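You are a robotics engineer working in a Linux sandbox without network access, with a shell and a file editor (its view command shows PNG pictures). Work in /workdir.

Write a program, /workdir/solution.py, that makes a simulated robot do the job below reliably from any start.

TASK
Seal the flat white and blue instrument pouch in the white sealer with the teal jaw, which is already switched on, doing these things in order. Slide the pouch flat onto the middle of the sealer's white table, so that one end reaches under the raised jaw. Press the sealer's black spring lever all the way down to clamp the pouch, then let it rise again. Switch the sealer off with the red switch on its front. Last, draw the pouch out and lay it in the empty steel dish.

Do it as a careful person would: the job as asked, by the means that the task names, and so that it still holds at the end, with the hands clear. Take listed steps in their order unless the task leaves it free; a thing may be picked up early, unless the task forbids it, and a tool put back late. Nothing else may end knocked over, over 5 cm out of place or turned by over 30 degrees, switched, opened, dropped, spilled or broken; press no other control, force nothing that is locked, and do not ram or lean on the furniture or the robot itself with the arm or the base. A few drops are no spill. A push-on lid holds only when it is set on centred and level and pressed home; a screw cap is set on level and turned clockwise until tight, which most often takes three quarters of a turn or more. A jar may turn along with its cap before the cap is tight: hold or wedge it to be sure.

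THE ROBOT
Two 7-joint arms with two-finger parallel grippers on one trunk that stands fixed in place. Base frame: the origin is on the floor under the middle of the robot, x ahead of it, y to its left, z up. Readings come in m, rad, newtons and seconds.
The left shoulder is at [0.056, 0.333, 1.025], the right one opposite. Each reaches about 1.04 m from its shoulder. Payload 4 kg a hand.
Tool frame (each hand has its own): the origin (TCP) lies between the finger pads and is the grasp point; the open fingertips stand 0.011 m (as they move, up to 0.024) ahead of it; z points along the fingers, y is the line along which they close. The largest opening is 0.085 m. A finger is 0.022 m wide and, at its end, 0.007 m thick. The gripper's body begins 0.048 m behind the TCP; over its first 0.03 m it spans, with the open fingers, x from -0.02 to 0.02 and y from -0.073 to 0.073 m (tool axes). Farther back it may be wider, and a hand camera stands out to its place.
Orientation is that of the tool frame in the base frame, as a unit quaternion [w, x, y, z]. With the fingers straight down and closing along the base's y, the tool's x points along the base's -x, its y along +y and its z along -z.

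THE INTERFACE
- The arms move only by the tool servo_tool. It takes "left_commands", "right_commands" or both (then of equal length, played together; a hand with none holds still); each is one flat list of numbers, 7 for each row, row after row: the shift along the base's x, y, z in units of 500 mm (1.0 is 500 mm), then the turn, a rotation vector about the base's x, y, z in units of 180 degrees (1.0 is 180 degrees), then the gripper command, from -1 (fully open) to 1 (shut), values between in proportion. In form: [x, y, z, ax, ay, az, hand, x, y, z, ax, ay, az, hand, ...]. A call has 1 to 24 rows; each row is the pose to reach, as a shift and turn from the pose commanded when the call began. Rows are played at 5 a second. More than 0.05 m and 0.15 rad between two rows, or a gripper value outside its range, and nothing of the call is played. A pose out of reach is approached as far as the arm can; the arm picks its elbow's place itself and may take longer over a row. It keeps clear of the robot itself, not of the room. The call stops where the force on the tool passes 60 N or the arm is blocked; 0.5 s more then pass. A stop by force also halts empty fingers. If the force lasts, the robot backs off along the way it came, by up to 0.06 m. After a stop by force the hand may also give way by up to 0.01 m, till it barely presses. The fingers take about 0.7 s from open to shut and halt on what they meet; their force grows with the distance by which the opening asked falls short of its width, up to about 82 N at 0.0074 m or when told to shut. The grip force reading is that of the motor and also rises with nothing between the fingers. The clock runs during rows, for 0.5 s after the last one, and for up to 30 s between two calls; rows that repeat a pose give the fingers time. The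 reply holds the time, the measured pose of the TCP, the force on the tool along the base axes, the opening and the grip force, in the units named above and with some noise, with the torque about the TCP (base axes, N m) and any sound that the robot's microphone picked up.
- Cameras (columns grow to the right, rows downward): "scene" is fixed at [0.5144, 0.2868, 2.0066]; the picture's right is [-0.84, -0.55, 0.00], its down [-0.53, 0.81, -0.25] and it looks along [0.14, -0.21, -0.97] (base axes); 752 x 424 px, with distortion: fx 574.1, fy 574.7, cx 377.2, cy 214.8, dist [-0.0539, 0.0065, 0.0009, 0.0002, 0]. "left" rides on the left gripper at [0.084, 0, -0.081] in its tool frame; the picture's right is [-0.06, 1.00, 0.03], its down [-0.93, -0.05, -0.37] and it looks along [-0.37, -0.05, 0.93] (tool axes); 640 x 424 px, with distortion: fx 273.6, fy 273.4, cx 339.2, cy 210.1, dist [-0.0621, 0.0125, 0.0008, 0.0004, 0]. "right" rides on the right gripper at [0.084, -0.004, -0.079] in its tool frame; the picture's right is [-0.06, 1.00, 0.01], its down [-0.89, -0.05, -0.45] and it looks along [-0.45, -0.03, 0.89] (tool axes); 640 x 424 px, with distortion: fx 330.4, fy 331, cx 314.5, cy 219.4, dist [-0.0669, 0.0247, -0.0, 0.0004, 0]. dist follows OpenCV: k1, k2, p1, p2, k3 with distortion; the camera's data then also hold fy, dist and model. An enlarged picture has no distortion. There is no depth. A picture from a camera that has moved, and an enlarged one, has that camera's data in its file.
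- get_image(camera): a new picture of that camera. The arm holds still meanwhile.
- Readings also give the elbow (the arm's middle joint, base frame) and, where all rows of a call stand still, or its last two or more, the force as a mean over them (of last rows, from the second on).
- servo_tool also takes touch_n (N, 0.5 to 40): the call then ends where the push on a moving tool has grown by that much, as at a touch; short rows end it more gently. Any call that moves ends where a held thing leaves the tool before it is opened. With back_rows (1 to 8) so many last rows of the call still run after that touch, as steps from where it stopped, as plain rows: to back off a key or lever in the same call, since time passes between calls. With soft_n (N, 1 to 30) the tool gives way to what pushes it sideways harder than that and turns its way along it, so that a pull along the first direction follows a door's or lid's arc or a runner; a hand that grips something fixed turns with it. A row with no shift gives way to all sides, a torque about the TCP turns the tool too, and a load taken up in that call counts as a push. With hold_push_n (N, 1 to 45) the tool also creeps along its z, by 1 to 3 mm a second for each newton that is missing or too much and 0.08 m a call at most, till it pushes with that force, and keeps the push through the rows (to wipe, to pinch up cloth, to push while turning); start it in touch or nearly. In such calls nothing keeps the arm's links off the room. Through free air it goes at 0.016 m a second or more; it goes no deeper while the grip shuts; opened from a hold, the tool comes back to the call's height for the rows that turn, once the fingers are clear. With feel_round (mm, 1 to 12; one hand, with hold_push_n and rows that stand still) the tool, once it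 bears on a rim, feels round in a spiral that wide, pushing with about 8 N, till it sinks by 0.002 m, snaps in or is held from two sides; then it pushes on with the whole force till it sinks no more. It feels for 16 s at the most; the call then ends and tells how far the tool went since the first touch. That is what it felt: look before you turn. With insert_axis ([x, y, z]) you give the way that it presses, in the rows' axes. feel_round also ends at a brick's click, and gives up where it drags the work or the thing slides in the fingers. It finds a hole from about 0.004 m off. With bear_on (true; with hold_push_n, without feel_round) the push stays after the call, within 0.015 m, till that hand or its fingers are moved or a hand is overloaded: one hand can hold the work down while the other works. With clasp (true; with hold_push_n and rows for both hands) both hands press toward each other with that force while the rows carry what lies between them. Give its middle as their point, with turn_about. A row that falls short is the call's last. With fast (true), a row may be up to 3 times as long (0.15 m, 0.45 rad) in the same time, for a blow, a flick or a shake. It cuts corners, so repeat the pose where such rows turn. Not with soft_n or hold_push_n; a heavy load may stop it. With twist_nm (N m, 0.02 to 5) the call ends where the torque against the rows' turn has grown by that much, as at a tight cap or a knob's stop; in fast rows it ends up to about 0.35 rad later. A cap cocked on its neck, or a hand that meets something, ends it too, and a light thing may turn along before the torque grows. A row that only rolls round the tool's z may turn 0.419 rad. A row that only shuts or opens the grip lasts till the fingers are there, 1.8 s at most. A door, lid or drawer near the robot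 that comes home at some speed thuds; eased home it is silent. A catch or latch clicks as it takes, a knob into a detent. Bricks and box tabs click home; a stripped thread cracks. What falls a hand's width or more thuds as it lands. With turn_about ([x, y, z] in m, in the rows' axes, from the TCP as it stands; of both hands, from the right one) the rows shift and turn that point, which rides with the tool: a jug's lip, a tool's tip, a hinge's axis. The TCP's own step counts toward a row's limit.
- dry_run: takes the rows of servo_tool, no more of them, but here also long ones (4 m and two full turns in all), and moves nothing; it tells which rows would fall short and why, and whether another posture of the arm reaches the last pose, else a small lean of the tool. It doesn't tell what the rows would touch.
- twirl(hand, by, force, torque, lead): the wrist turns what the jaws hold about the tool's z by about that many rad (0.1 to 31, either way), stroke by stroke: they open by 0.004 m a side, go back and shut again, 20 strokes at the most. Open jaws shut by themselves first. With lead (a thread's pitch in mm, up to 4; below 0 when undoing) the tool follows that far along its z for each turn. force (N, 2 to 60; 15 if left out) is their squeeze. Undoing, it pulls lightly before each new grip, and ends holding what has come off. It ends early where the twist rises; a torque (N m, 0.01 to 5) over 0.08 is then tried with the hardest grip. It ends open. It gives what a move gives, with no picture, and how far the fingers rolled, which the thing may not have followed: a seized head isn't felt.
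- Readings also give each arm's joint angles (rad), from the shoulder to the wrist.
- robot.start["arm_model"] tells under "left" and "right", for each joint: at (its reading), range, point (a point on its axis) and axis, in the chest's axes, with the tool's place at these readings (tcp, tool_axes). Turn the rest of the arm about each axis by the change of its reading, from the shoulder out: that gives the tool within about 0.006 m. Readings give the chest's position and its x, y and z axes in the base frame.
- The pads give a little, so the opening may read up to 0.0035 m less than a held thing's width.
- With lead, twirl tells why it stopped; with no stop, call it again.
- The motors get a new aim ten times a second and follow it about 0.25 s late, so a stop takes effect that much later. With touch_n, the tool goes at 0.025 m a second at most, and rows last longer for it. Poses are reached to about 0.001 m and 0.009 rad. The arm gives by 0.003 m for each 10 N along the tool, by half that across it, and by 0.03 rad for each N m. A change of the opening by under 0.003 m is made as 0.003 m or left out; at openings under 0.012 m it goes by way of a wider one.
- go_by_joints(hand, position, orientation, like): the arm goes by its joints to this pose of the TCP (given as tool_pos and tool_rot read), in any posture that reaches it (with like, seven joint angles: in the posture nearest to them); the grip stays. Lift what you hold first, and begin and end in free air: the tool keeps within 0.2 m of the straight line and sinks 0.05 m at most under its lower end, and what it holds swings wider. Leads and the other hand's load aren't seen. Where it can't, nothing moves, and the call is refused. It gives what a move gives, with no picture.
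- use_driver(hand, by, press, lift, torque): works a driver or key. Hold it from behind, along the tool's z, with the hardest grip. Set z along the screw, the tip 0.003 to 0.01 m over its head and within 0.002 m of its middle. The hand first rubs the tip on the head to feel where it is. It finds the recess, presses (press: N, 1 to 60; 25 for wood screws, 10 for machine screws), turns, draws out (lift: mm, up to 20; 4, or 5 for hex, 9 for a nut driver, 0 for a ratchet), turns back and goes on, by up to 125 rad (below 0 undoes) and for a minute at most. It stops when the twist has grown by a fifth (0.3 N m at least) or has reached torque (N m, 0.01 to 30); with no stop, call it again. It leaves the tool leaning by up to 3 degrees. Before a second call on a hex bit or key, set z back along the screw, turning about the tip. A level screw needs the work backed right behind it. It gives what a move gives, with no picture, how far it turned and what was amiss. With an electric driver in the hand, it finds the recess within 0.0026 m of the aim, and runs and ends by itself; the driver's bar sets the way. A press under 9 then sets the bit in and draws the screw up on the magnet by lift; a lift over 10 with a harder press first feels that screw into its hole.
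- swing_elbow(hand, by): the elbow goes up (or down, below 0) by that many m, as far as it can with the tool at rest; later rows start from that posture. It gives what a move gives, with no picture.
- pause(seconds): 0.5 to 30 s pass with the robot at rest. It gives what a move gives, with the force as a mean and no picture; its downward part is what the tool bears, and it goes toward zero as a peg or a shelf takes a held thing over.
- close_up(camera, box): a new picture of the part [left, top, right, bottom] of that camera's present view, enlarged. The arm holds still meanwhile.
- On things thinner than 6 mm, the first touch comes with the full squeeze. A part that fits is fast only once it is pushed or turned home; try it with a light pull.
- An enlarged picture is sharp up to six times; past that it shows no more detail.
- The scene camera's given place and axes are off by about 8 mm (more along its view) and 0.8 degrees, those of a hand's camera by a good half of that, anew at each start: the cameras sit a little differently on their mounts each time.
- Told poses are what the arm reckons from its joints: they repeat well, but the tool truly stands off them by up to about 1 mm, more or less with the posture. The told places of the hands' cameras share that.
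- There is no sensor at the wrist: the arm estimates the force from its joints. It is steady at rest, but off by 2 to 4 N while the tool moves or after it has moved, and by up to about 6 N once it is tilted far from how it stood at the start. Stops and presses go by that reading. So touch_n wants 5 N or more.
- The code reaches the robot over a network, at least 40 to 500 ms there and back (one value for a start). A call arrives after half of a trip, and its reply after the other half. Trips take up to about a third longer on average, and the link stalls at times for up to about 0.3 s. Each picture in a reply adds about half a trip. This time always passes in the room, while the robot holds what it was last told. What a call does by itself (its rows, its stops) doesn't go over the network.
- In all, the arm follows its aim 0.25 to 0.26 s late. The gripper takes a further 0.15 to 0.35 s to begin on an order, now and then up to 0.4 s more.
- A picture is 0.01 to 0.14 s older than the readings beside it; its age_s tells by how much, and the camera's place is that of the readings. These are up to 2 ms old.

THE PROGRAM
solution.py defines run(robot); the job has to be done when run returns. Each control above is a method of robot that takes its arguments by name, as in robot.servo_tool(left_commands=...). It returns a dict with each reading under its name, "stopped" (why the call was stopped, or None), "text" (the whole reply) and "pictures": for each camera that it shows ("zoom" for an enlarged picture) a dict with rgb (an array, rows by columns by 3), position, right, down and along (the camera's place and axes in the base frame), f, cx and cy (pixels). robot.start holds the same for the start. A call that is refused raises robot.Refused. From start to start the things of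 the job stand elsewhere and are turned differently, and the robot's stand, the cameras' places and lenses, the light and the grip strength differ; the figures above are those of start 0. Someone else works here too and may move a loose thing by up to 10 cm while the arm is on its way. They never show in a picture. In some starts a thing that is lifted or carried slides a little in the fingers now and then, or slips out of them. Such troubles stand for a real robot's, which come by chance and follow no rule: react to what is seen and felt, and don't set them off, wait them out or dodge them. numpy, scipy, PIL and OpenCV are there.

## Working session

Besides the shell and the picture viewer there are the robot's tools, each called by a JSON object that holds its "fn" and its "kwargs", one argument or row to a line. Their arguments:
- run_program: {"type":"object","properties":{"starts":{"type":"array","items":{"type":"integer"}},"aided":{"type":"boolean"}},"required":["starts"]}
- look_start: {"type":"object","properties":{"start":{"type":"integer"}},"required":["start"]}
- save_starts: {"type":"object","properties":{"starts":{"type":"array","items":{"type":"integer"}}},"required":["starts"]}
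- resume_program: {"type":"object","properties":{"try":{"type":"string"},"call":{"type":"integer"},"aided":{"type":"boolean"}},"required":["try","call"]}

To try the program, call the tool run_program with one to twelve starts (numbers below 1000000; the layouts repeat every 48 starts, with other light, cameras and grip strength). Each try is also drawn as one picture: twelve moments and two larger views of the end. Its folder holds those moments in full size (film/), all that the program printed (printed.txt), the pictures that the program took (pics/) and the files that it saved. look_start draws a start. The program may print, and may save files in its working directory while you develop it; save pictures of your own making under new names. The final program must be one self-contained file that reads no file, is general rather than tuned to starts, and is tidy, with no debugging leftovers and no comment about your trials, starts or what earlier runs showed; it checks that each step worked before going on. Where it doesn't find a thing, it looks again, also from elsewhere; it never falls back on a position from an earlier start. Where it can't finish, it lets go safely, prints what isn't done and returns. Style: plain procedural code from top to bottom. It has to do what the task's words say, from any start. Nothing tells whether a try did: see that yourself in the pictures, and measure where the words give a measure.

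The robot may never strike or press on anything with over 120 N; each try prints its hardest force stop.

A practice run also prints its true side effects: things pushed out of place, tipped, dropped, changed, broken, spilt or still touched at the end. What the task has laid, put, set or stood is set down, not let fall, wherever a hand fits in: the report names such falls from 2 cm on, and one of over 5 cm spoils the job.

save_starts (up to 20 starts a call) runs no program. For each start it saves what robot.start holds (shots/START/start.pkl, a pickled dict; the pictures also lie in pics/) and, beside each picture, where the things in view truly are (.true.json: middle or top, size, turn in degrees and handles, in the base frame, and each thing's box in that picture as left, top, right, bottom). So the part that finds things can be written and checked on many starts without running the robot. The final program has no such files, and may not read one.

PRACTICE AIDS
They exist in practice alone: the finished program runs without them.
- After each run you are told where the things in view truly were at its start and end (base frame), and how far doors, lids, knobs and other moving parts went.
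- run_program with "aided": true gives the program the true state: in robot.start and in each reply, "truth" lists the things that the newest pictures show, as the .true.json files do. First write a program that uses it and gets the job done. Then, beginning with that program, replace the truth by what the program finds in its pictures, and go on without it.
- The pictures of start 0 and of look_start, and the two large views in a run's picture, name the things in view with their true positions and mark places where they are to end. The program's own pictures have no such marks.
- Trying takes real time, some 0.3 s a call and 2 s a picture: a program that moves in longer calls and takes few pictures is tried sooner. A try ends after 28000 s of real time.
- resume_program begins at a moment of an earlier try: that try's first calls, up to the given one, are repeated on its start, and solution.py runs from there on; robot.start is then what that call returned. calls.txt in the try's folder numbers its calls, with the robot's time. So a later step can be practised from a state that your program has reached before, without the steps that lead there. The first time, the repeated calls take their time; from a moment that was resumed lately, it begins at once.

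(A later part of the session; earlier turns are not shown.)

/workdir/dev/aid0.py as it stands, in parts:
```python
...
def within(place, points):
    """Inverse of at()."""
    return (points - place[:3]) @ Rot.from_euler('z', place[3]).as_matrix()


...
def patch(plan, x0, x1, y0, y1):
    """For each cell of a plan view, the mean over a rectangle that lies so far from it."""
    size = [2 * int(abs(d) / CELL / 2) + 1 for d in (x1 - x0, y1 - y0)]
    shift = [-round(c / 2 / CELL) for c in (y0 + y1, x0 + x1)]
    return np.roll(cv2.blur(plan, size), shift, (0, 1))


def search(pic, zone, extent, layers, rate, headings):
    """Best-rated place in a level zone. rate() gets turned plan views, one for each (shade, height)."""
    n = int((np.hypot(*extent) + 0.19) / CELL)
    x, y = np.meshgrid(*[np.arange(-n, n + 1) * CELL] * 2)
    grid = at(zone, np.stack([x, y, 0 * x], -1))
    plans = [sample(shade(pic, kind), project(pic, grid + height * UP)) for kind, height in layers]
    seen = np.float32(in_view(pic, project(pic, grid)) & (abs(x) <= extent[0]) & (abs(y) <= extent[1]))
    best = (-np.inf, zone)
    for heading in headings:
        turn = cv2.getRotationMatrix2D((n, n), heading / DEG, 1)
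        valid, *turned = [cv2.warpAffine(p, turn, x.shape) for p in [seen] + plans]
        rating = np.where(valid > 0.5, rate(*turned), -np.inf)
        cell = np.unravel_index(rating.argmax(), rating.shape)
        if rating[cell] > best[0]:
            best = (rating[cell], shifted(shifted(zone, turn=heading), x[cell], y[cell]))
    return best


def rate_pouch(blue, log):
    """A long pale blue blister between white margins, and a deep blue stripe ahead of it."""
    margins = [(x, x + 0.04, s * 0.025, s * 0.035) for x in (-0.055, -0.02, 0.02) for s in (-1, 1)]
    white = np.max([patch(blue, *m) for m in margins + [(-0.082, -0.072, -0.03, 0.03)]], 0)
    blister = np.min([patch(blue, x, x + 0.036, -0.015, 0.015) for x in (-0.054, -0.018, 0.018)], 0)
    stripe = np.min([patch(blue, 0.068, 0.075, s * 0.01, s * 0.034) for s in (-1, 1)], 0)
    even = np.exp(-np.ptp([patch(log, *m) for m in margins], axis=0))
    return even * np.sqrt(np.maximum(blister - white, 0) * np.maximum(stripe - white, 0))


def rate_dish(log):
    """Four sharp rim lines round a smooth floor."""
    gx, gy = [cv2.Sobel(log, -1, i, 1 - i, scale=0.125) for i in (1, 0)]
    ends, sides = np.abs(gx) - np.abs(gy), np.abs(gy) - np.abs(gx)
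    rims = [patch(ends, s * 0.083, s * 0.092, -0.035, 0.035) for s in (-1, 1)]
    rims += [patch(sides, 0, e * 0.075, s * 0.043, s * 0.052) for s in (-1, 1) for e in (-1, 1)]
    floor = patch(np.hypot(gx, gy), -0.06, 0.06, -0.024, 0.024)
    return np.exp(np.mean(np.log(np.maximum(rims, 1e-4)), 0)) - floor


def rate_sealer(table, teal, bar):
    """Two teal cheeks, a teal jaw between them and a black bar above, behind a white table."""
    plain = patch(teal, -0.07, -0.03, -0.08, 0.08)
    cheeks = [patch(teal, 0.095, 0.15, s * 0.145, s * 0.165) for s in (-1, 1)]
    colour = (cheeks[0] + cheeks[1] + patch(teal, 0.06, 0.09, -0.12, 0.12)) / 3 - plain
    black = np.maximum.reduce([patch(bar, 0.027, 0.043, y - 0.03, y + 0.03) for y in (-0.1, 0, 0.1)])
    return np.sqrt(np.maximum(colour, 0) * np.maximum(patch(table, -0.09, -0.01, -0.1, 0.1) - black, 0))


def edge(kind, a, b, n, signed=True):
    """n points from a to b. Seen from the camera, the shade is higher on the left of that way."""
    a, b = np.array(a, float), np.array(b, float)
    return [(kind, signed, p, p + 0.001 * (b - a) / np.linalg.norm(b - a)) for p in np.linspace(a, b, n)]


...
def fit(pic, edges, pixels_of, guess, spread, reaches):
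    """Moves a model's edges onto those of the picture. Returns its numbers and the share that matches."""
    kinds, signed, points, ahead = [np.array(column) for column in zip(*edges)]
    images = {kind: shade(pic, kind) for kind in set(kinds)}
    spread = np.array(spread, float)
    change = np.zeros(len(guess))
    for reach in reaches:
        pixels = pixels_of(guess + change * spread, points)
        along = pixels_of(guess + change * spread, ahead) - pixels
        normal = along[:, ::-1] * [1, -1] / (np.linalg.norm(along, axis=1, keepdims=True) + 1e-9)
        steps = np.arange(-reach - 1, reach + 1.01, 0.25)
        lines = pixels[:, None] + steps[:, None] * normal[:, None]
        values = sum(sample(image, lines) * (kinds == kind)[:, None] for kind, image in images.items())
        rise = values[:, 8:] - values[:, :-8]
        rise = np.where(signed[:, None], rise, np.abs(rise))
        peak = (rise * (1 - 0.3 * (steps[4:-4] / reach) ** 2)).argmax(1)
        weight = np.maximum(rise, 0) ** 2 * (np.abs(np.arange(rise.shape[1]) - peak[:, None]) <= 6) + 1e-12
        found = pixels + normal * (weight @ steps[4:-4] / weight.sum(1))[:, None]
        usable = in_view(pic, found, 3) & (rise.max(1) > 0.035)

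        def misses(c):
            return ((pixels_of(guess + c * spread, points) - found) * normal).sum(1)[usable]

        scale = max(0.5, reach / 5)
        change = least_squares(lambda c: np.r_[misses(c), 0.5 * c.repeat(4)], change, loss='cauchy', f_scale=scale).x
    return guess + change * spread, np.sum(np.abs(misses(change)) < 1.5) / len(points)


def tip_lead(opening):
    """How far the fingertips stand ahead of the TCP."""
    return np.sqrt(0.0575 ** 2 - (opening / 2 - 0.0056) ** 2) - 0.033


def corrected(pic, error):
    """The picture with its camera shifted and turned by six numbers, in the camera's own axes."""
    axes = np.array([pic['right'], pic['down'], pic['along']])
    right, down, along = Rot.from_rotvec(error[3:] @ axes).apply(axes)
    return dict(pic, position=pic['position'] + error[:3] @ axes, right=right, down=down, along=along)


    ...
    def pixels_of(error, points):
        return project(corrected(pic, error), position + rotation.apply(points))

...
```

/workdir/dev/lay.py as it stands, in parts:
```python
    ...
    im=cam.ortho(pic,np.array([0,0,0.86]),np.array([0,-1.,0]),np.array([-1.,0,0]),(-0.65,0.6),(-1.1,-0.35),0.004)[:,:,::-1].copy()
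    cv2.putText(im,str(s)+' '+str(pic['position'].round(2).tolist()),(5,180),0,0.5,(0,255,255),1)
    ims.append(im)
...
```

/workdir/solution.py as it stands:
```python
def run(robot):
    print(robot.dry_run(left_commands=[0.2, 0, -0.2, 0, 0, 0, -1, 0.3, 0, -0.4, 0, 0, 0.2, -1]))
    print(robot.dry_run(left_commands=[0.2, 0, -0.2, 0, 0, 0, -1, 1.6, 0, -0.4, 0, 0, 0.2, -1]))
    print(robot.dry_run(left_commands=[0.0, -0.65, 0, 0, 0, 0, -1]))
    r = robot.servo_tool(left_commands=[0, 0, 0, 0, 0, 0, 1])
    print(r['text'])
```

```bash
mkdir -p /workdir/src && cd /workdir/src && cat > p1.py <<'E'
"""Seals the instrument pouch, switches the sealer off and lays the pouch in the steel dish.

The pouch is too thin to pinch off a top. So fingertips slide it until one end overhangs, and a hand takes
that end by its faces. A place is (x, y, z, heading, scale); a pose is (position, rotation) of a TCP.
"""
from types import SimpleNamespace

import cv2
import numpy as np
from scipy.optimize import least_squares
from scipy.spatial.transform import Rotation as Rot

UP = np.array([0.0, 0.0, 1.0])
DEG = np.pi / 180
CELL = 0.0025  # side of a cell in plan views
WIDE = 0.085
PARKED = {'left': np.array([0.36, 0.36, 1.13]), 'right': np.array([0.38, -0.33, 1.13])}

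# Shapes, in each thing's own axes (ahead, left, up) and before its measured scale.
POUCH_HALF = np.array([0.085, 0.0375])
BLISTER = [(0.065, 0.0), (0.0615, 0.011), (0.036, 0.0185), (0.0, 0.0197), (-0.036, 0.0185), (-0.0615, 0.011)]
DISH_HALF, DISH_FLOOR, DISH_RIM = np.array([0.09, 0.05]), 0.004, 0.016
TABLE_HALF, TABLE_HEIGHT = np.array([0.105, 0.109]), 0.05
LEVER_PIVOT, LEVER_ARM, LEVER_TRAVEL = np.array([0.14, 0, 0.03]), np.array([-0.105, 0, 0.09]), 28 * DEG
ROCKER = np.array([-0.1126, -0.075, -0.022])


# ---------------------------------------------------------------- geometry

def wrap(angle, period=2 * np.pi):
    return (angle + period / 2) % period - period / 2


def at(place, points):
    """Base-frame position of points given in a place's axes."""
    return place[:3] + place[4] * np.asarray(points, float) @ Rot.from_euler('z', place[3]).as_matrix().T


def within(place, points):
    """Inverse of at()."""
    return (points - place[:3]) @ Rot.from_euler('z', place[3]).as_matrix() / place[4]


def shifted(place, ahead=0.0, left=0.0, up=0.0, turn=0.0):
    return np.r_[at(place, [ahead, left, up]), place[3] + turn, place[4]]


def facing(place, heading):
    """The same place of a two-ended thing, named by the end that points nearer to the heading."""
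    return np.r_[place[:3], heading + wrap(place[3] - heading, np.pi), place[4]]


def apart(a, b):
    """How far the pouch's ends travel at most between two places."""
    return np.linalg.norm((a - b)[..., :2], axis=-1) + POUCH_HALF[0] * abs(wrap((a - b)[..., 3], np.pi))


def frame(heading, dip, roll=0.0):
    """Tool rotation with the fingers along a heading and dipped below level; roll 0 has the camera on top."""
    return Rot.from_euler('ZYZ', [heading, np.pi / 2 + dip, np.pi + roll])


def tip_lead(opening):
    """How far the fingertips stand ahead of the TCP."""
    return np.sqrt(0.0575 ** 2 - (opening / 2 - 0.0056) ** 2) - 0.033


def tips_on(point, heading, dip, opening):
    """Pose in which the lowest edge of the fingertips rests on a point."""
    rotation = frame(heading, dip)
    return point - rotation.apply([-0.011 if dip < 85 * DEG else 0, 0, tip_lead(opening)]), rotation


def drawn_back(pose, back, up=0.0):
    return pose[0] - pose[1].apply([0, 0, back]) + up * UP, pose[1]


def dense(path, step=0.04):
    """The poses after a path's first, with more between them so that they lie a step apart at most."""
    poses = []
    for (a, a_turn), (b, b_turn) in zip(path, path[1:]):
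        turn = (b_turn * a_turn.inv()).as_rotvec()
        n = 1 + int(max(np.linalg.norm(b - a) / step, np.linalg.norm(turn) / min(0.13, 7 * step)))
        poses += [(a + (b - a) * i / n, Rot.from_rotvec(turn * i / n) * a_turn) for i in range(1, n + 1)]
    return poses


# ---------------------------------------------------------------- pictures

def project(pic, points):
    d = points - pic['position']
    z = np.maximum(d @ pic['along'], 1e-3)
    x, y = np.clip(d @ pic['right'] / z, -3, 3), np.clip(d @ pic['down'] / z, -3, 3)
    k1, k2, p1, p2, k3 = pic.get('dist', np.zeros(5))
    r = np.minimum(x * x + y * y, 3.0)
    s = 1 + r * (k1 + r * (k2 + r * k3))
    return np.stack([pic['cx'] + pic['f'] * (x * s + 2 * p1 * x * y + p2 * (r + 2 * x * x)),
                     pic['cy'] + pic.get('fy', pic['f']) * (y * s + p1 * (r + 2 * y * y) + 2 * p2 * x * y)], -1)


def shade(pic, kind):
    """One number a pixel: its brightness, the log of that, or how blue, teal or red it is."""
    r, g, b = cv2.split(cv2.GaussianBlur(np.asarray(pic['rgb'], np.float32), (0, 0), 0.7))
    grey = (r + g + b) / 3 + 15
    if kind == 'light':
        return grey / 128
    if kind == 'log':
        return np.log(grey)
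    return {'blue': b - r, 'teal': np.minimum(g, b) - r, 'red': r - np.maximum(g, b)}[kind] / grey


def sample(image, pixels):
    pixels = pixels.astype(np.float32)
    return cv2.remap(image, pixels[..., 0], pixels[..., 1], cv2.INTER_LINEAR, borderMode=cv2.BORDER_REPLICATE)


def in_view(pic, pixels, margin=1):
    rows, columns = pic['rgb'].shape[:2]
    return ((pixels >= margin) & (pixels <= [columns - 1 - margin, rows - 1 - margin])).all(-1)


def patch(plan, x0, x1, y0, y1):
    """For each cell of a plan view, the mean over a rectangle that lies so far from it."""
    size = [2 * int(abs(d) / CELL / 2) + 1 for d in (x1 - x0, y1 - y0)]
    shift = [-round(c / 2 / CELL) for c in (y0 + y1, x0 + x1)]
    return np.roll(cv2.blur(plan, size), shift, (0, 1))


def rate_pouch(blue, log):
    """A long pale blue blister between white margins, and a deep blue stripe ahead of it."""
    margins = [(x, x + 0.04, s * 0.025, s * 0.035) for x in (-0.055, -0.02, 0.02) for s in (-1, 1)]
    white = np.max([patch(blue, *m) for m in margins + [(-0.082, -0.072, -0.03, 0.03)]], 0)
    blister = np.min([patch(blue, x, x + 0.036, -0.015, 0.015) for x in (-0.054, -0.018, 0.018)], 0)
    stripe = np.min([patch(blue, 0.068, 0.075, s * 0.01, s * 0.034) for s in (-1, 1)], 0)
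    even = np.exp(-np.ptp([patch(log, *m) for m in margins], axis=0))
    return even * np.sqrt(np.maximum(blister - white, 0) * np.maximum(stripe - white, 0))


def rate_dish(log):
    """Four sharp rim lines round a smooth floor."""
    gx, gy = [cv2.Sobel(log, -1, i, 1 - i, scale=0.125) for i in (1, 0)]
    ends, sides = np.abs(gx) - np.abs(gy), np.abs(gy) - np.abs(gx)
    rims = [patch(ends, s * 0.083, s * 0.092, -0.035, 0.035) for s in (-1, 1)]
    rims += [patch(sides, 0, e * 0.075, s * 0.043, s * 0.052) for s in (-1, 1) for e in (-1, 1)]
    floor = patch(np.hypot(gx, gy), -0.06, 0.06, -0.024, 0.024)
    return np.exp(np.mean(np.log(np.maximum(rims, 1e-4)), 0)) - floor


def rate_sealer(table, teal, bar):
    """Two teal cheeks, a teal jaw between them and a black bar above, behind a white table."""
    plain = patch(teal, -0.07, -0.03, -0.08, 0.08)
    cheeks = [patch(teal, 0.095, 0.15, s * 0.145, s * 0.165) for s in (-1, 1)]
    colour = (cheeks[0] + cheeks[1] + patch(teal, 0.06, 0.09, -0.12, 0.12)) / 3 - plain
    black = np.max([patch(bar, 0.027, 0.043, y - 0.03, y + 0.03) for y in (-0.1, 0, 0.1)], 0)
    return np.sqrt(np.maximum(colour, 0) * np.maximum(patch(table, -0.09, -0.01, -0.1, 0.1) - black, 0))


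def edge(kind, a, b, n):
    """n points from a to b. Seen from the camera, the shade is higher on the left of that way."""
    a, b = np.array(a, float), np.array(b, float)
    return [(kind, p, p + 0.001 * (b - a) / np.linalg.norm(b - a)) for p in np.linspace(a, b, n)]


def outline(kind, corners, z):
    """Edges of a level polygon: anticlockwise where the shade is higher inside it, else clockwise."""
    corners = [np.array([x, y, z]) for x, y in corners]
    return [point for a, b in zip(corners, corners[1:] + corners[:1])
            for point in edge(kind, a + 0.15 * (b - a), b - 0.15 * (b - a), 2 + int(np.linalg.norm(b - a) / 0.006))]


def oblong(near, far, half_width):
    return [(near, -half_width), (far, -half_width), (far, half_width), (near, half_width)]


POUCH = dict(name='pouch', layers=[('blue', 0), ('log', 0)], rate=rate_pouch, headings=range(0, 360, 6),
             edges=outline('blue', BLISTER + [(-x, -y) for x, y in BLISTER], 0.001)
             + outline('blue', oblong(0.068, 0.076, 0.0365), 0.001))
DISH = dict(name='dish', layers=[('log', 0.014)], rate=rate_dish, headings=range(0, 180, 4),
            edges=outline('log', oblong(-0.087, 0.087, 0.047)[::-1], 0.015))
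SEALER = dict(name='sealer', layers=[('log', 0), ('teal', 0.04), ('log', 0.12)], rate=rate_sealer,
              headings=range(-44, 45, 2),
              edges=outline('blue', oblong(0.072, 0.085, 0.121)[::-1], 0)
              + edge('log', (-0.095, -0.109, -0.002), (0.03, -0.109, -0.002), 20)
              + edge('log', (0.03, 0.109, -0.002), (-0.095, 0.109, -0.002), 20))


def search(pic, thing, zone, extent):
    """The best-rated place for a thing in a level zone."""
    n = int((np.hypot(*extent) + 0.19) / CELL)
    x, y = np.meshgrid(*[np.arange(-n, n + 1) * CELL] * 2)
    grid = at(zone, np.stack([x, y, 0 * x], -1))
    plans = [sample(shade(pic, kind), project(pic, grid + height * UP)) for kind, height in thing['layers']]
    seen = np.float32(in_view(pic, project(pic, grid)) & (abs(x) <= extent[0]) & (abs(y) <= extent[1]))
    best, place = -np.inf, zone
    for heading in thing['headings']:
        turn = cv2.getRotationMatrix2D((n, n), heading, 1)
        valid, *turned = [cv2.warpAffine(plan, turn, x.shape) for plan in [seen] + plans]
        rating = np.where(valid > 0.5, thing['rate'](*turned), -np.inf)
        cell = np.unravel_index(rating.argmax(), rating.shape)
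        if rating[cell] > best:
            best, place = rating[cell], shifted(shifted(zone, turn=heading * DEG), x[cell], y[cell])
    return place


def fit(pic, edges, pixels_of, guess, spread, reaches):
    """Moves a model's edges onto those of the picture. Returns its numbers and the share that matches."""
    kinds, points, ahead = [np.array(column) for column in zip(*edges)]
    images = {kind: shade(pic, kind) for kind in set(kinds)}
    change = np.zeros(len(guess))
    for reach in reaches:
        pixels = pixels_of(guess + change * spread, points)
        along = pixels_of(guess + change * spread, ahead) - pixels
        normal = along[:, ::-1] * [1, -1] / (np.linalg.norm(along, axis=1, keepdims=True) + 1e-9)
        steps = np.arange(-reach - 1, reach + 1.01, 0.25)
        lines = pixels[:, None] + steps[:, None] * normal[:, None]
        values = sum(sample(image, lines) * (kinds == kind)[:, None] for kind, image in images.items())
        rise = values[:, 8:] - values[:, :-8]
        peak = (rise * (1 - 0.3 * (steps[4:-4] / reach) ** 2)).argmax(1)
        weight = np.maximum(rise, 0) ** 2 * (np.abs(np.arange(rise.shape[1]) - peak[:, None]) <= 6) + 1e-12
        found = pixels + normal * (weight @ steps[4:-4] / weight.sum(1))[:, None]
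        usable = in_view(pic, found, 3) & (rise.max(1) > 0.035)

        def misses(c):
            return ((pixels_of(guess + c * spread, points) - found) * normal).sum(1)[usable]

        change = least_squares(lambda c: np.r_[misses(c), 0.5 * c.repeat(4)], change,
                               loss='cauchy', f_scale=max(0.5, reach / 5)).x
    return guess + change * spread, np.sum(np.abs(misses(change)) < 1.5) / len(points)


def tilted(numbers, points):
    """Like at(), for a place that is followed by a pitch and a roll."""
    return at(numbers, Rot.from_euler('YX', numbers[5:]).apply(points))


def measure(pic, thing, place, height=0.0, size=0.0, tilt=0.0):
    """A thing's place, pitch and roll and the share that matches, given how unsure height, size and tilt are."""
    return fit(pic, thing['edges'], lambda numbers, points: project(pic, tilted(numbers, points)),
               np.r_[place, 0, 0][:7], [0.03, 0.03, height, 0.3, size, tilt, tilt], (14, 7, 4, 2))


def corrected(pic, error):
    """The picture with its camera shifted and turned by six numbers, in the camera's own axes."""
    axes = np.array([pic['right'], pic['down'], pic['along']])
    right, down, along = Rot.from_rotvec(error[3:] @ axes).apply(axes)
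    return dict(pic, position=pic['position'] + error[:3] @ axes, right=right, down=down, along=along)


def mount_error(pic, pose, opening):
    """How a hand's camera truly sits, from the outline of its own fingertips, and the share that matches."""
    y, z = opening / 2, tip_lead(opening)
    edges = []
    for a, b, n in [((-0.011, y, z - 0.03), (-0.011, y, z - 0.004), 12), ((-0.008, y, z), (0.008, y, z), 10),
                    ((0.0102, y + 0.001, z - 0.0008), (0.0102, y + 0.0065, z - 0.0008), 5),
                    ((0.011, y + 0.0075, z - 0.003), (0.011, y + 0.0075, z - 0.007), 3)]:
        ends = pose[0] + pose[1].apply([a, b, np.multiply(b, (1, -1, 1)), np.multiply(a, (1, -1, 1))])
        edges += edge('light', *ends[:2], n) + edge('light', *ends[2:], n)
    _, points, ahead = [np.array(column) for column in zip(*edges)]
    along = project(pic, ahead) - project(pic, points)
    normal = 3 * along[:, ::-1] * [1, -1] / np.linalg.norm(along, axis=1, keepdims=True)
    shifts = np.mgrid[-14:15, -14:15, -18:19:2].reshape(3, -1).T / 1000
    pixels = project(pic, points - (shifts @ [pic['right'], pic['down'], pic['along']])[:, None])
    log = shade(pic, 'log')
    contrast = np.minimum(sample(log, pixels + normal) - sample(log, pixels - normal), 1.2).mean(1)
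    return fit(pic, edges, lambda error, p: project(corrected(pic, error), p),
               np.r_[shifts[contrast.argmax()], 0, 0, 0], [0.01] * 3 + [0.004] * 3, (5, 3, 2))


def front_edge(pic, guess, doubt, half_length, swing):
    """The clearest straight edge across a place, as a place that heads into the counter, and its contrast."""
    log = shade(pic, 'log')
    x, y = np.meshgrid(np.arange(-doubt, doubt, 0.001), np.arange(-half_length, half_length, 0.005))
    best, found = 0.0, guess
    for turn in np.arange(-swing, swing, 0.25 * DEG):
        place = shifted(guess, turn=turn)
        pixels = project(pic, at(place, np.stack([x, y, 0 * x], -1)))
        plan = cv2.blur(sample(log, pixels), (3, 3))
        steps = [np.abs(np.roll(plan, -k, 1) - np.roll(plan, k, 1)) for k in (3, 8)]
        rating = ((np.minimum(np.minimum(*steps), 0.4) + 0.1 * steps[0]) * in_view(pic, pixels, 6)).mean(0)[8:-8]
        if rating.max() > best:
            best, found = rating.max(), shifted(place, x[0, 8 + rating.argmax()])
    return found, best


E
cat > p2.py <<'E'
# ---------------------------------------------------------------- arm postures

def forward(arm, joints):
    """For many postures at once: the TCP, the tool's axes, and each joint's point and axis."""
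    turn, shift = np.tile(np.eye(3), (len(joints), 1, 1)), arm['chest']
    points, axes = [], []
    for j, (axis, point) in enumerate(zip(arm['axis'], arm['point'])):
        points.append(turn @ point + shift)
        axes.append(turn @ axis)
        turn = turn @ Rot.from_rotvec(np.outer(joints[:, j] - arm['at'][j], axis)).as_matrix()
        shift = points[-1] - turn @ point
    return turn @ arm['tcp'] + shift, turn @ arm['tool_axes'].T, np.stack(points, 1), np.stack(axes, 1)


def solve(arm, joints, pose, steps):
    """Steps postures toward a pose. Returns them, how far each misses, and their elbows' rise over the shoulder."""
    for _ in range(steps):
        tcp, tool, points, axes = forward(arm, joints)
        miss = np.hstack([pose[0] - tcp, 0.3 * (pose[1] * Rot.from_matrix(tool).inv()).as_rotvec()])
        slopes = np.concatenate([np.cross(axes, tcp[:, None] - points), 0.3 * axes], 2)
        change = (slopes @ np.linalg.solve(slopes.swapaxes(1, 2) @ slopes + 1e-4 * np.eye(6), miss[..., None]))[..., 0]
        joints = joints + change / np.maximum(1, np.abs(change).max(1, keepdims=True) / 0.5)
    return joints, np.linalg.norm(miss, axis=1), points[:, 3, 2] - points[:, 1, 2]


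def ease(arm, joints, path):
    """How easily each posture runs a path (below 0: not at all): joints off their ends, smooth, elbow high."""
    room, lowest = np.full(len(joints), 0.6), np.inf
    for pose in path[:1] + dense(path):
        after, miss, rise = solve(arm, joints, pose, 4)
        room = np.min([room, (after - arm['range'][:, 0]).min(1), (arm['range'][:, 1] - after).min(1),
                       4 * (rise - 0.05), 0.9 - 1.5 * np.abs(after - joints).max(1), 1 - miss / 0.002], 0)
        joints, lowest = after, np.minimum(lowest, rise)
    return room * (0.4 + 2 * np.maximum(lowest, 0))


def postures(arm, path, least):
    """Up to three unlike postures at a path's first pose that run it with at least that ease, best first."""
    seeds = np.random.default_rng(0).uniform(*arm['range'].T, (150, 7)) * [0.5, 0.5, 0.5, 1, 1, 1, 1]
    joints = wrap(solve(arm, seeds, path[0], 30)[0])
    rating = ease(arm, joints, path)
    chosen = []
    for i in np.argsort(0.03 * np.abs(joints[:, :3]).sum(1) - rating):
        if rating[i] > least and all(np.abs(joints[i] - other).max() > 1 for other in chosen):
            chosen.append(joints[i])
    return chosen[:3]


# ---------------------------------------------------------------- motion

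def pose_of(job, hand):
    return np.array(job.now[hand + '_tool_pos']), Rot.from_quat(np.roll(job.now[hand + '_tool_rot'], -1))


def rows(job, hand, poses):
    position, rotation = pose_of(job, hand)
    return {hand + '_commands': [float(number) for p, r in poses for number in (
        *(p - position) / 0.5, *(r * rotation.inv()).as_rotvec() / np.pi, 1 - 2 * job.opening[hand] / WIDE)]}


def servo(job, hand, path, opening=None, step=0.04, **options):
    """Plays a path. Returns why the robot stopped on it, or None."""
    if opening is not None:
        job.opening[hand] = opening
    poses = dense([pose_of(job, hand)] + path, step)
    for first in range(0, len(poses), 22):
        job.now = job.robot.servo_tool(**rows(job, hand, poses[first:first + 22]), **options)
        if job.now['stopped']:
            break
    return job.now['stopped']


def move(job, hand, path, **options):
    """Plays a path whose end has to be reached."""
    stopped = servo(job, hand, path, **options)
    position, rotation = pose_of(job, hand)
    if stopped or np.linalg.norm(position - path[-1][0]) > 0.005 or (rotation.inv() * path[-1][1]).magnitude() > 0.05:
        raise RuntimeError(f'the {hand} hand did not get there ({stopped or "out of reach"})')


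def grip(job, hand, opening):
    servo(job, hand, [pose_of(job, hand)] * 3, opening)


def park(job, hands=('left', 'right')):
    """Draws hands back from the work and up to their own side."""
    for hand in hands:
        position, rotation = pose_of(job, hand)
        if np.linalg.norm(position - PARKED[hand]) > 0.02:
            clear = drawn_back((position, rotation), 0.03, max(0, PARKED[hand][2] - 0.12 - position[2]))
            servo(job, hand, [clear, (PARKED[hand], upright(rotation))])


def upright(rotation):
    """The nearest rotation with the fingers straight down."""
    fingers = rotation.apply(UP)
    return Rot.from_quat([*np.cross(fingers, -UP), 1 - fingers[2]]) * rotation


def in_reach(job, hand, path):
    return 'fall short' not in job.robot.dry_run(**rows(job, hand, path))['text']


def engage(job, choices):
    """Of choices (hand, path, ...), returns the first that a hand runs with ease, and readies that hand for it."""
    for least in (0.2, 0.02):
        for choice in choices:
            hand, path = choice[:2]
            arm, now = job.arms[hand], np.array([job.now[hand + '_joint angles']])
            if ease(arm, now, [pose_of(job, hand)] + path)[0] > least:
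                park(job, set(PARKED) - {hand})
                if in_reach(job, hand, path):
                    return choice
            ready = PARKED[hand], upright(path[0][1])
            for joints in postures(arm, [ready] + path, least):
                park(job)
                try:
                    job.now = job.robot.go_by_joints(hand=hand, position=ready[0].tolist(), like=joints.tolist(),
                                                     orientation=np.roll(ready[1].as_quat(), 1).tolist())
                except job.robot.Refused:
                    continue
                if in_reach(job, hand, path):
                    return choice
    raise RuntimeError('no arm reaches there')


E
cat > harness.py <<'E'


import json as _json, time as _time, sys as _sys, traceback as _tb
_LOG = open('log.txt', 'w', buffering=1)
_TR = {}
def _log(*a): print(*a, file=_LOG)
def _where():
    f = _sys._getframe(2); n = []
    while f:
        if not f.f_code.co_name.startswith('_') and f.f_code.co_name in globals(): n.append(f.f_code.co_name)
        f = f.f_back
    return '/'.join([x for x in n[::-1] if x not in ('run', 'servo', 'move', 'attempt')])
class _Proxy:
    def __init__(s, r):
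        s.r = r; s.start = r.start; s.Refused = r.Refused; s.n = 0; s.last = {}
        for t in r.start.get('truth') or []: _TR[t['name']] = t
    def __getattr__(s, name):
        def _call(**kw):
            s.n += 1
            try: r = getattr(s.r, name)(**kw)
            except s.Refused as e:
                _log(s.n, _where(), name, 'REFUSED', e); raise
            for t in r.get('truth') or []: _TR[t['name']] = t
            h = kw.get('hand') or ('left' if 'left_commands' in kw else 'right')
            if 'clock' in r:
                s.last = {k: v for k, v in r.items() if k not in ('pictures', 'truth', 'text')}
                _log(s.n, _where(), name[:3], h[0], r['clock'], np.round(r[h + '_tool_pos'], 4).tolist(), 'F', r[h + '_ft_force'], 'o', r[h + '_opening'], r[h + '_gripper_force'], 'q', np.round(r[h + '_joint angles'], 1).tolist(), r.get('heard') or '', (r['stopped'] or '')[:110], *[v for k, v in r.items() if 'reach' in k])
            elif name == 'dry_run':
                if 'short' in r['text']: _log(s.n, _where(), 'DRY', r['text'][:200])
            else:
                p = _TR.get('instrument pouch'); d = _TR.get('instrument dish')
                _log(s.n, _where(), name, kw['camera'], *(['P', p['centre'], p['yaw'] + 90, p['tilt'], p['foot_top_z'], 'D', d['centre'], d['yaw']] if p else []))
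                with open('pics.jsonl', 'a') as f: print(_json.dumps(dict(n=s.n, where=_where(), cam=kw['camera'], kind=name, now=s.last, truth=_TR)), file=f)
            return r
        return _call
_measure = measure
def measure(pic, thing, place, **kw):
    v, k = _measure(pic, thing, place, **kw)
    t = _TR.get({'pouch': 'instrument pouch', 'dish': 'instrument dish', 'sealer': 'sealer table'}[thing['name']]); e = ''
    if t:
        c = t.get('top') or t['centre'][:2] + [t['foot_top_z'][0]]
        e = 'err %s %.1f' % (((v[:3] - c) * 1000).round(1), wrap(v[3] / DEG - t['yaw'] - (0 if thing['name'] == 'dish' else 90), 180))
    _log('   MEASURE', thing['name'], v[:3].round(4), 'hd %.1f sc %.3f tilt %.1f %.1f share %.2f' % (v[3] / DEG, v[4], v[5] / DEG, v[6] / DEG, k), e)
    return v, k
_mount = mount_error
def mount_error(*a):
    e, k = _mount(*a); _log('   MOUNT', (e[:3] * 1000).round(1), (e[3:] / DEG).round(2), 'share %.2f' % k); return e, k
_fe = front_edge
def front_edge(*a):
    e, k = _fe(*a); _log('   EDGE', e.round(3), 'x@0.1 %.3f' % (e[0] - np.tan(e[3]) * (0.1 - e[1])), 'contrast %.2f' % k); return e, k
_run = run
def run(robot):
    t = _time.process_time()
    try: _run(_Proxy(robot))
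    except Exception: _log(_tb.format_exc()); raise
    _log('cpu', _time.process_time() - t)
E
cat > collect.py <<'E'
def look(job, camera):
    return corrected(job.robot.get_image(camera=camera)['pictures'][camera], job.mounts[camera])

def run(robot):
    job = SimpleNamespace(robot=robot, now=robot.start, opening=dict(left=WIDE, right=WIDE), mounts={c: np.zeros(6) for c in ('left', 'right', 'scene')},
        arms={h: {k: np.array(v, float) for k, v in dict(robot.start['arm_model'][h], chest=robot.start['chest position']).items()} for h in PARKED})
    t = _TR['sealer table']; S = np.array(t['top'] + [(t['yaw'] + 90) * DEG, 1])
    def tr(n):
        t = _TR['instrument ' + n]; return np.array(t['centre'][:2] + [S[2] - .05, (t['yaw'] + 90 * (n == 'pouch')) * DEG, 1])
    park(job)
    pic = robot.start['pictures']['scene']
    E, _ = front_edge(pic, np.array([S[0] - 0.37, 0.05, S[2] - 0.05, 0, 1]), 0.15, 0.42, 25 * DEG)
    for n in ('pouch', 'dish'):
        px = project(pic, tr(n)[:3] + 0.13 * np.array([[1, 0, 0], [-1, 0, 0], [0, 1, 0], [0, -1, 0], [.7, .7, 0], [-.7, .7, 0], [.7, -.7, 0], [-.7, -.7, 0]]))
        px = np.clip(px, 0, [751, 423])
        robot.close_up(camera='scene', box=[int(v) for v in (*px.min(0), *px.max(0))])
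    def go(h, p):
        try:
            engage(job, [(h, [p])]); move(job, h, [p])
        except RuntimeError as e: print(e)
        return look(job, h)
    pic = go('right', (at(E, [0.11, -0.05, 0.16]), frame(E[3], 40 * DEG)))
    job.mounts['right'], _ = mount_error(pic, pose_of(job, 'right'), job.now['right_opening'])
    front_edge(go('right', (at(E, [0.0, -0.05, 0.19]), frame(E[3], 62 * DEG))), E, 0.05, 0.25, 5 * DEG)
    D = tr('dish'); pic = go('right', (D[:3] + [-0.05, 0, 0.11], frame(0, 65 * DEG)))
    measure(pic, DISH, search(pic, DISH, D, (.13, .13)), size=0.03)
    pic = go('left', (at(S, [-0.17, 0, 0.08]), frame(S[3], 33 * DEG)))
    job.mounts['left'], _ = mount_error(pic, pose_of(job, 'left'), job.now['left_opening'])
    measure(corrected(pic, job.mounts['left']), SEALER, S, size=0.03)
    P = facing(tr('pouch'), -60 * DEG); pic = go('left', drawn_back(tips_on(P[:3], P[3], 90 * DEG, 0.046), 0.07))
    measure(pic, POUCH, search(pic, POUCH, P, (.13, .13)), size=0.03)
E
cat p1.py p2.py collect.py harness.py > ../solution.py; cd ..; python3 -c "import solution"; rm -f log.txt
```

```text
(no output)
```

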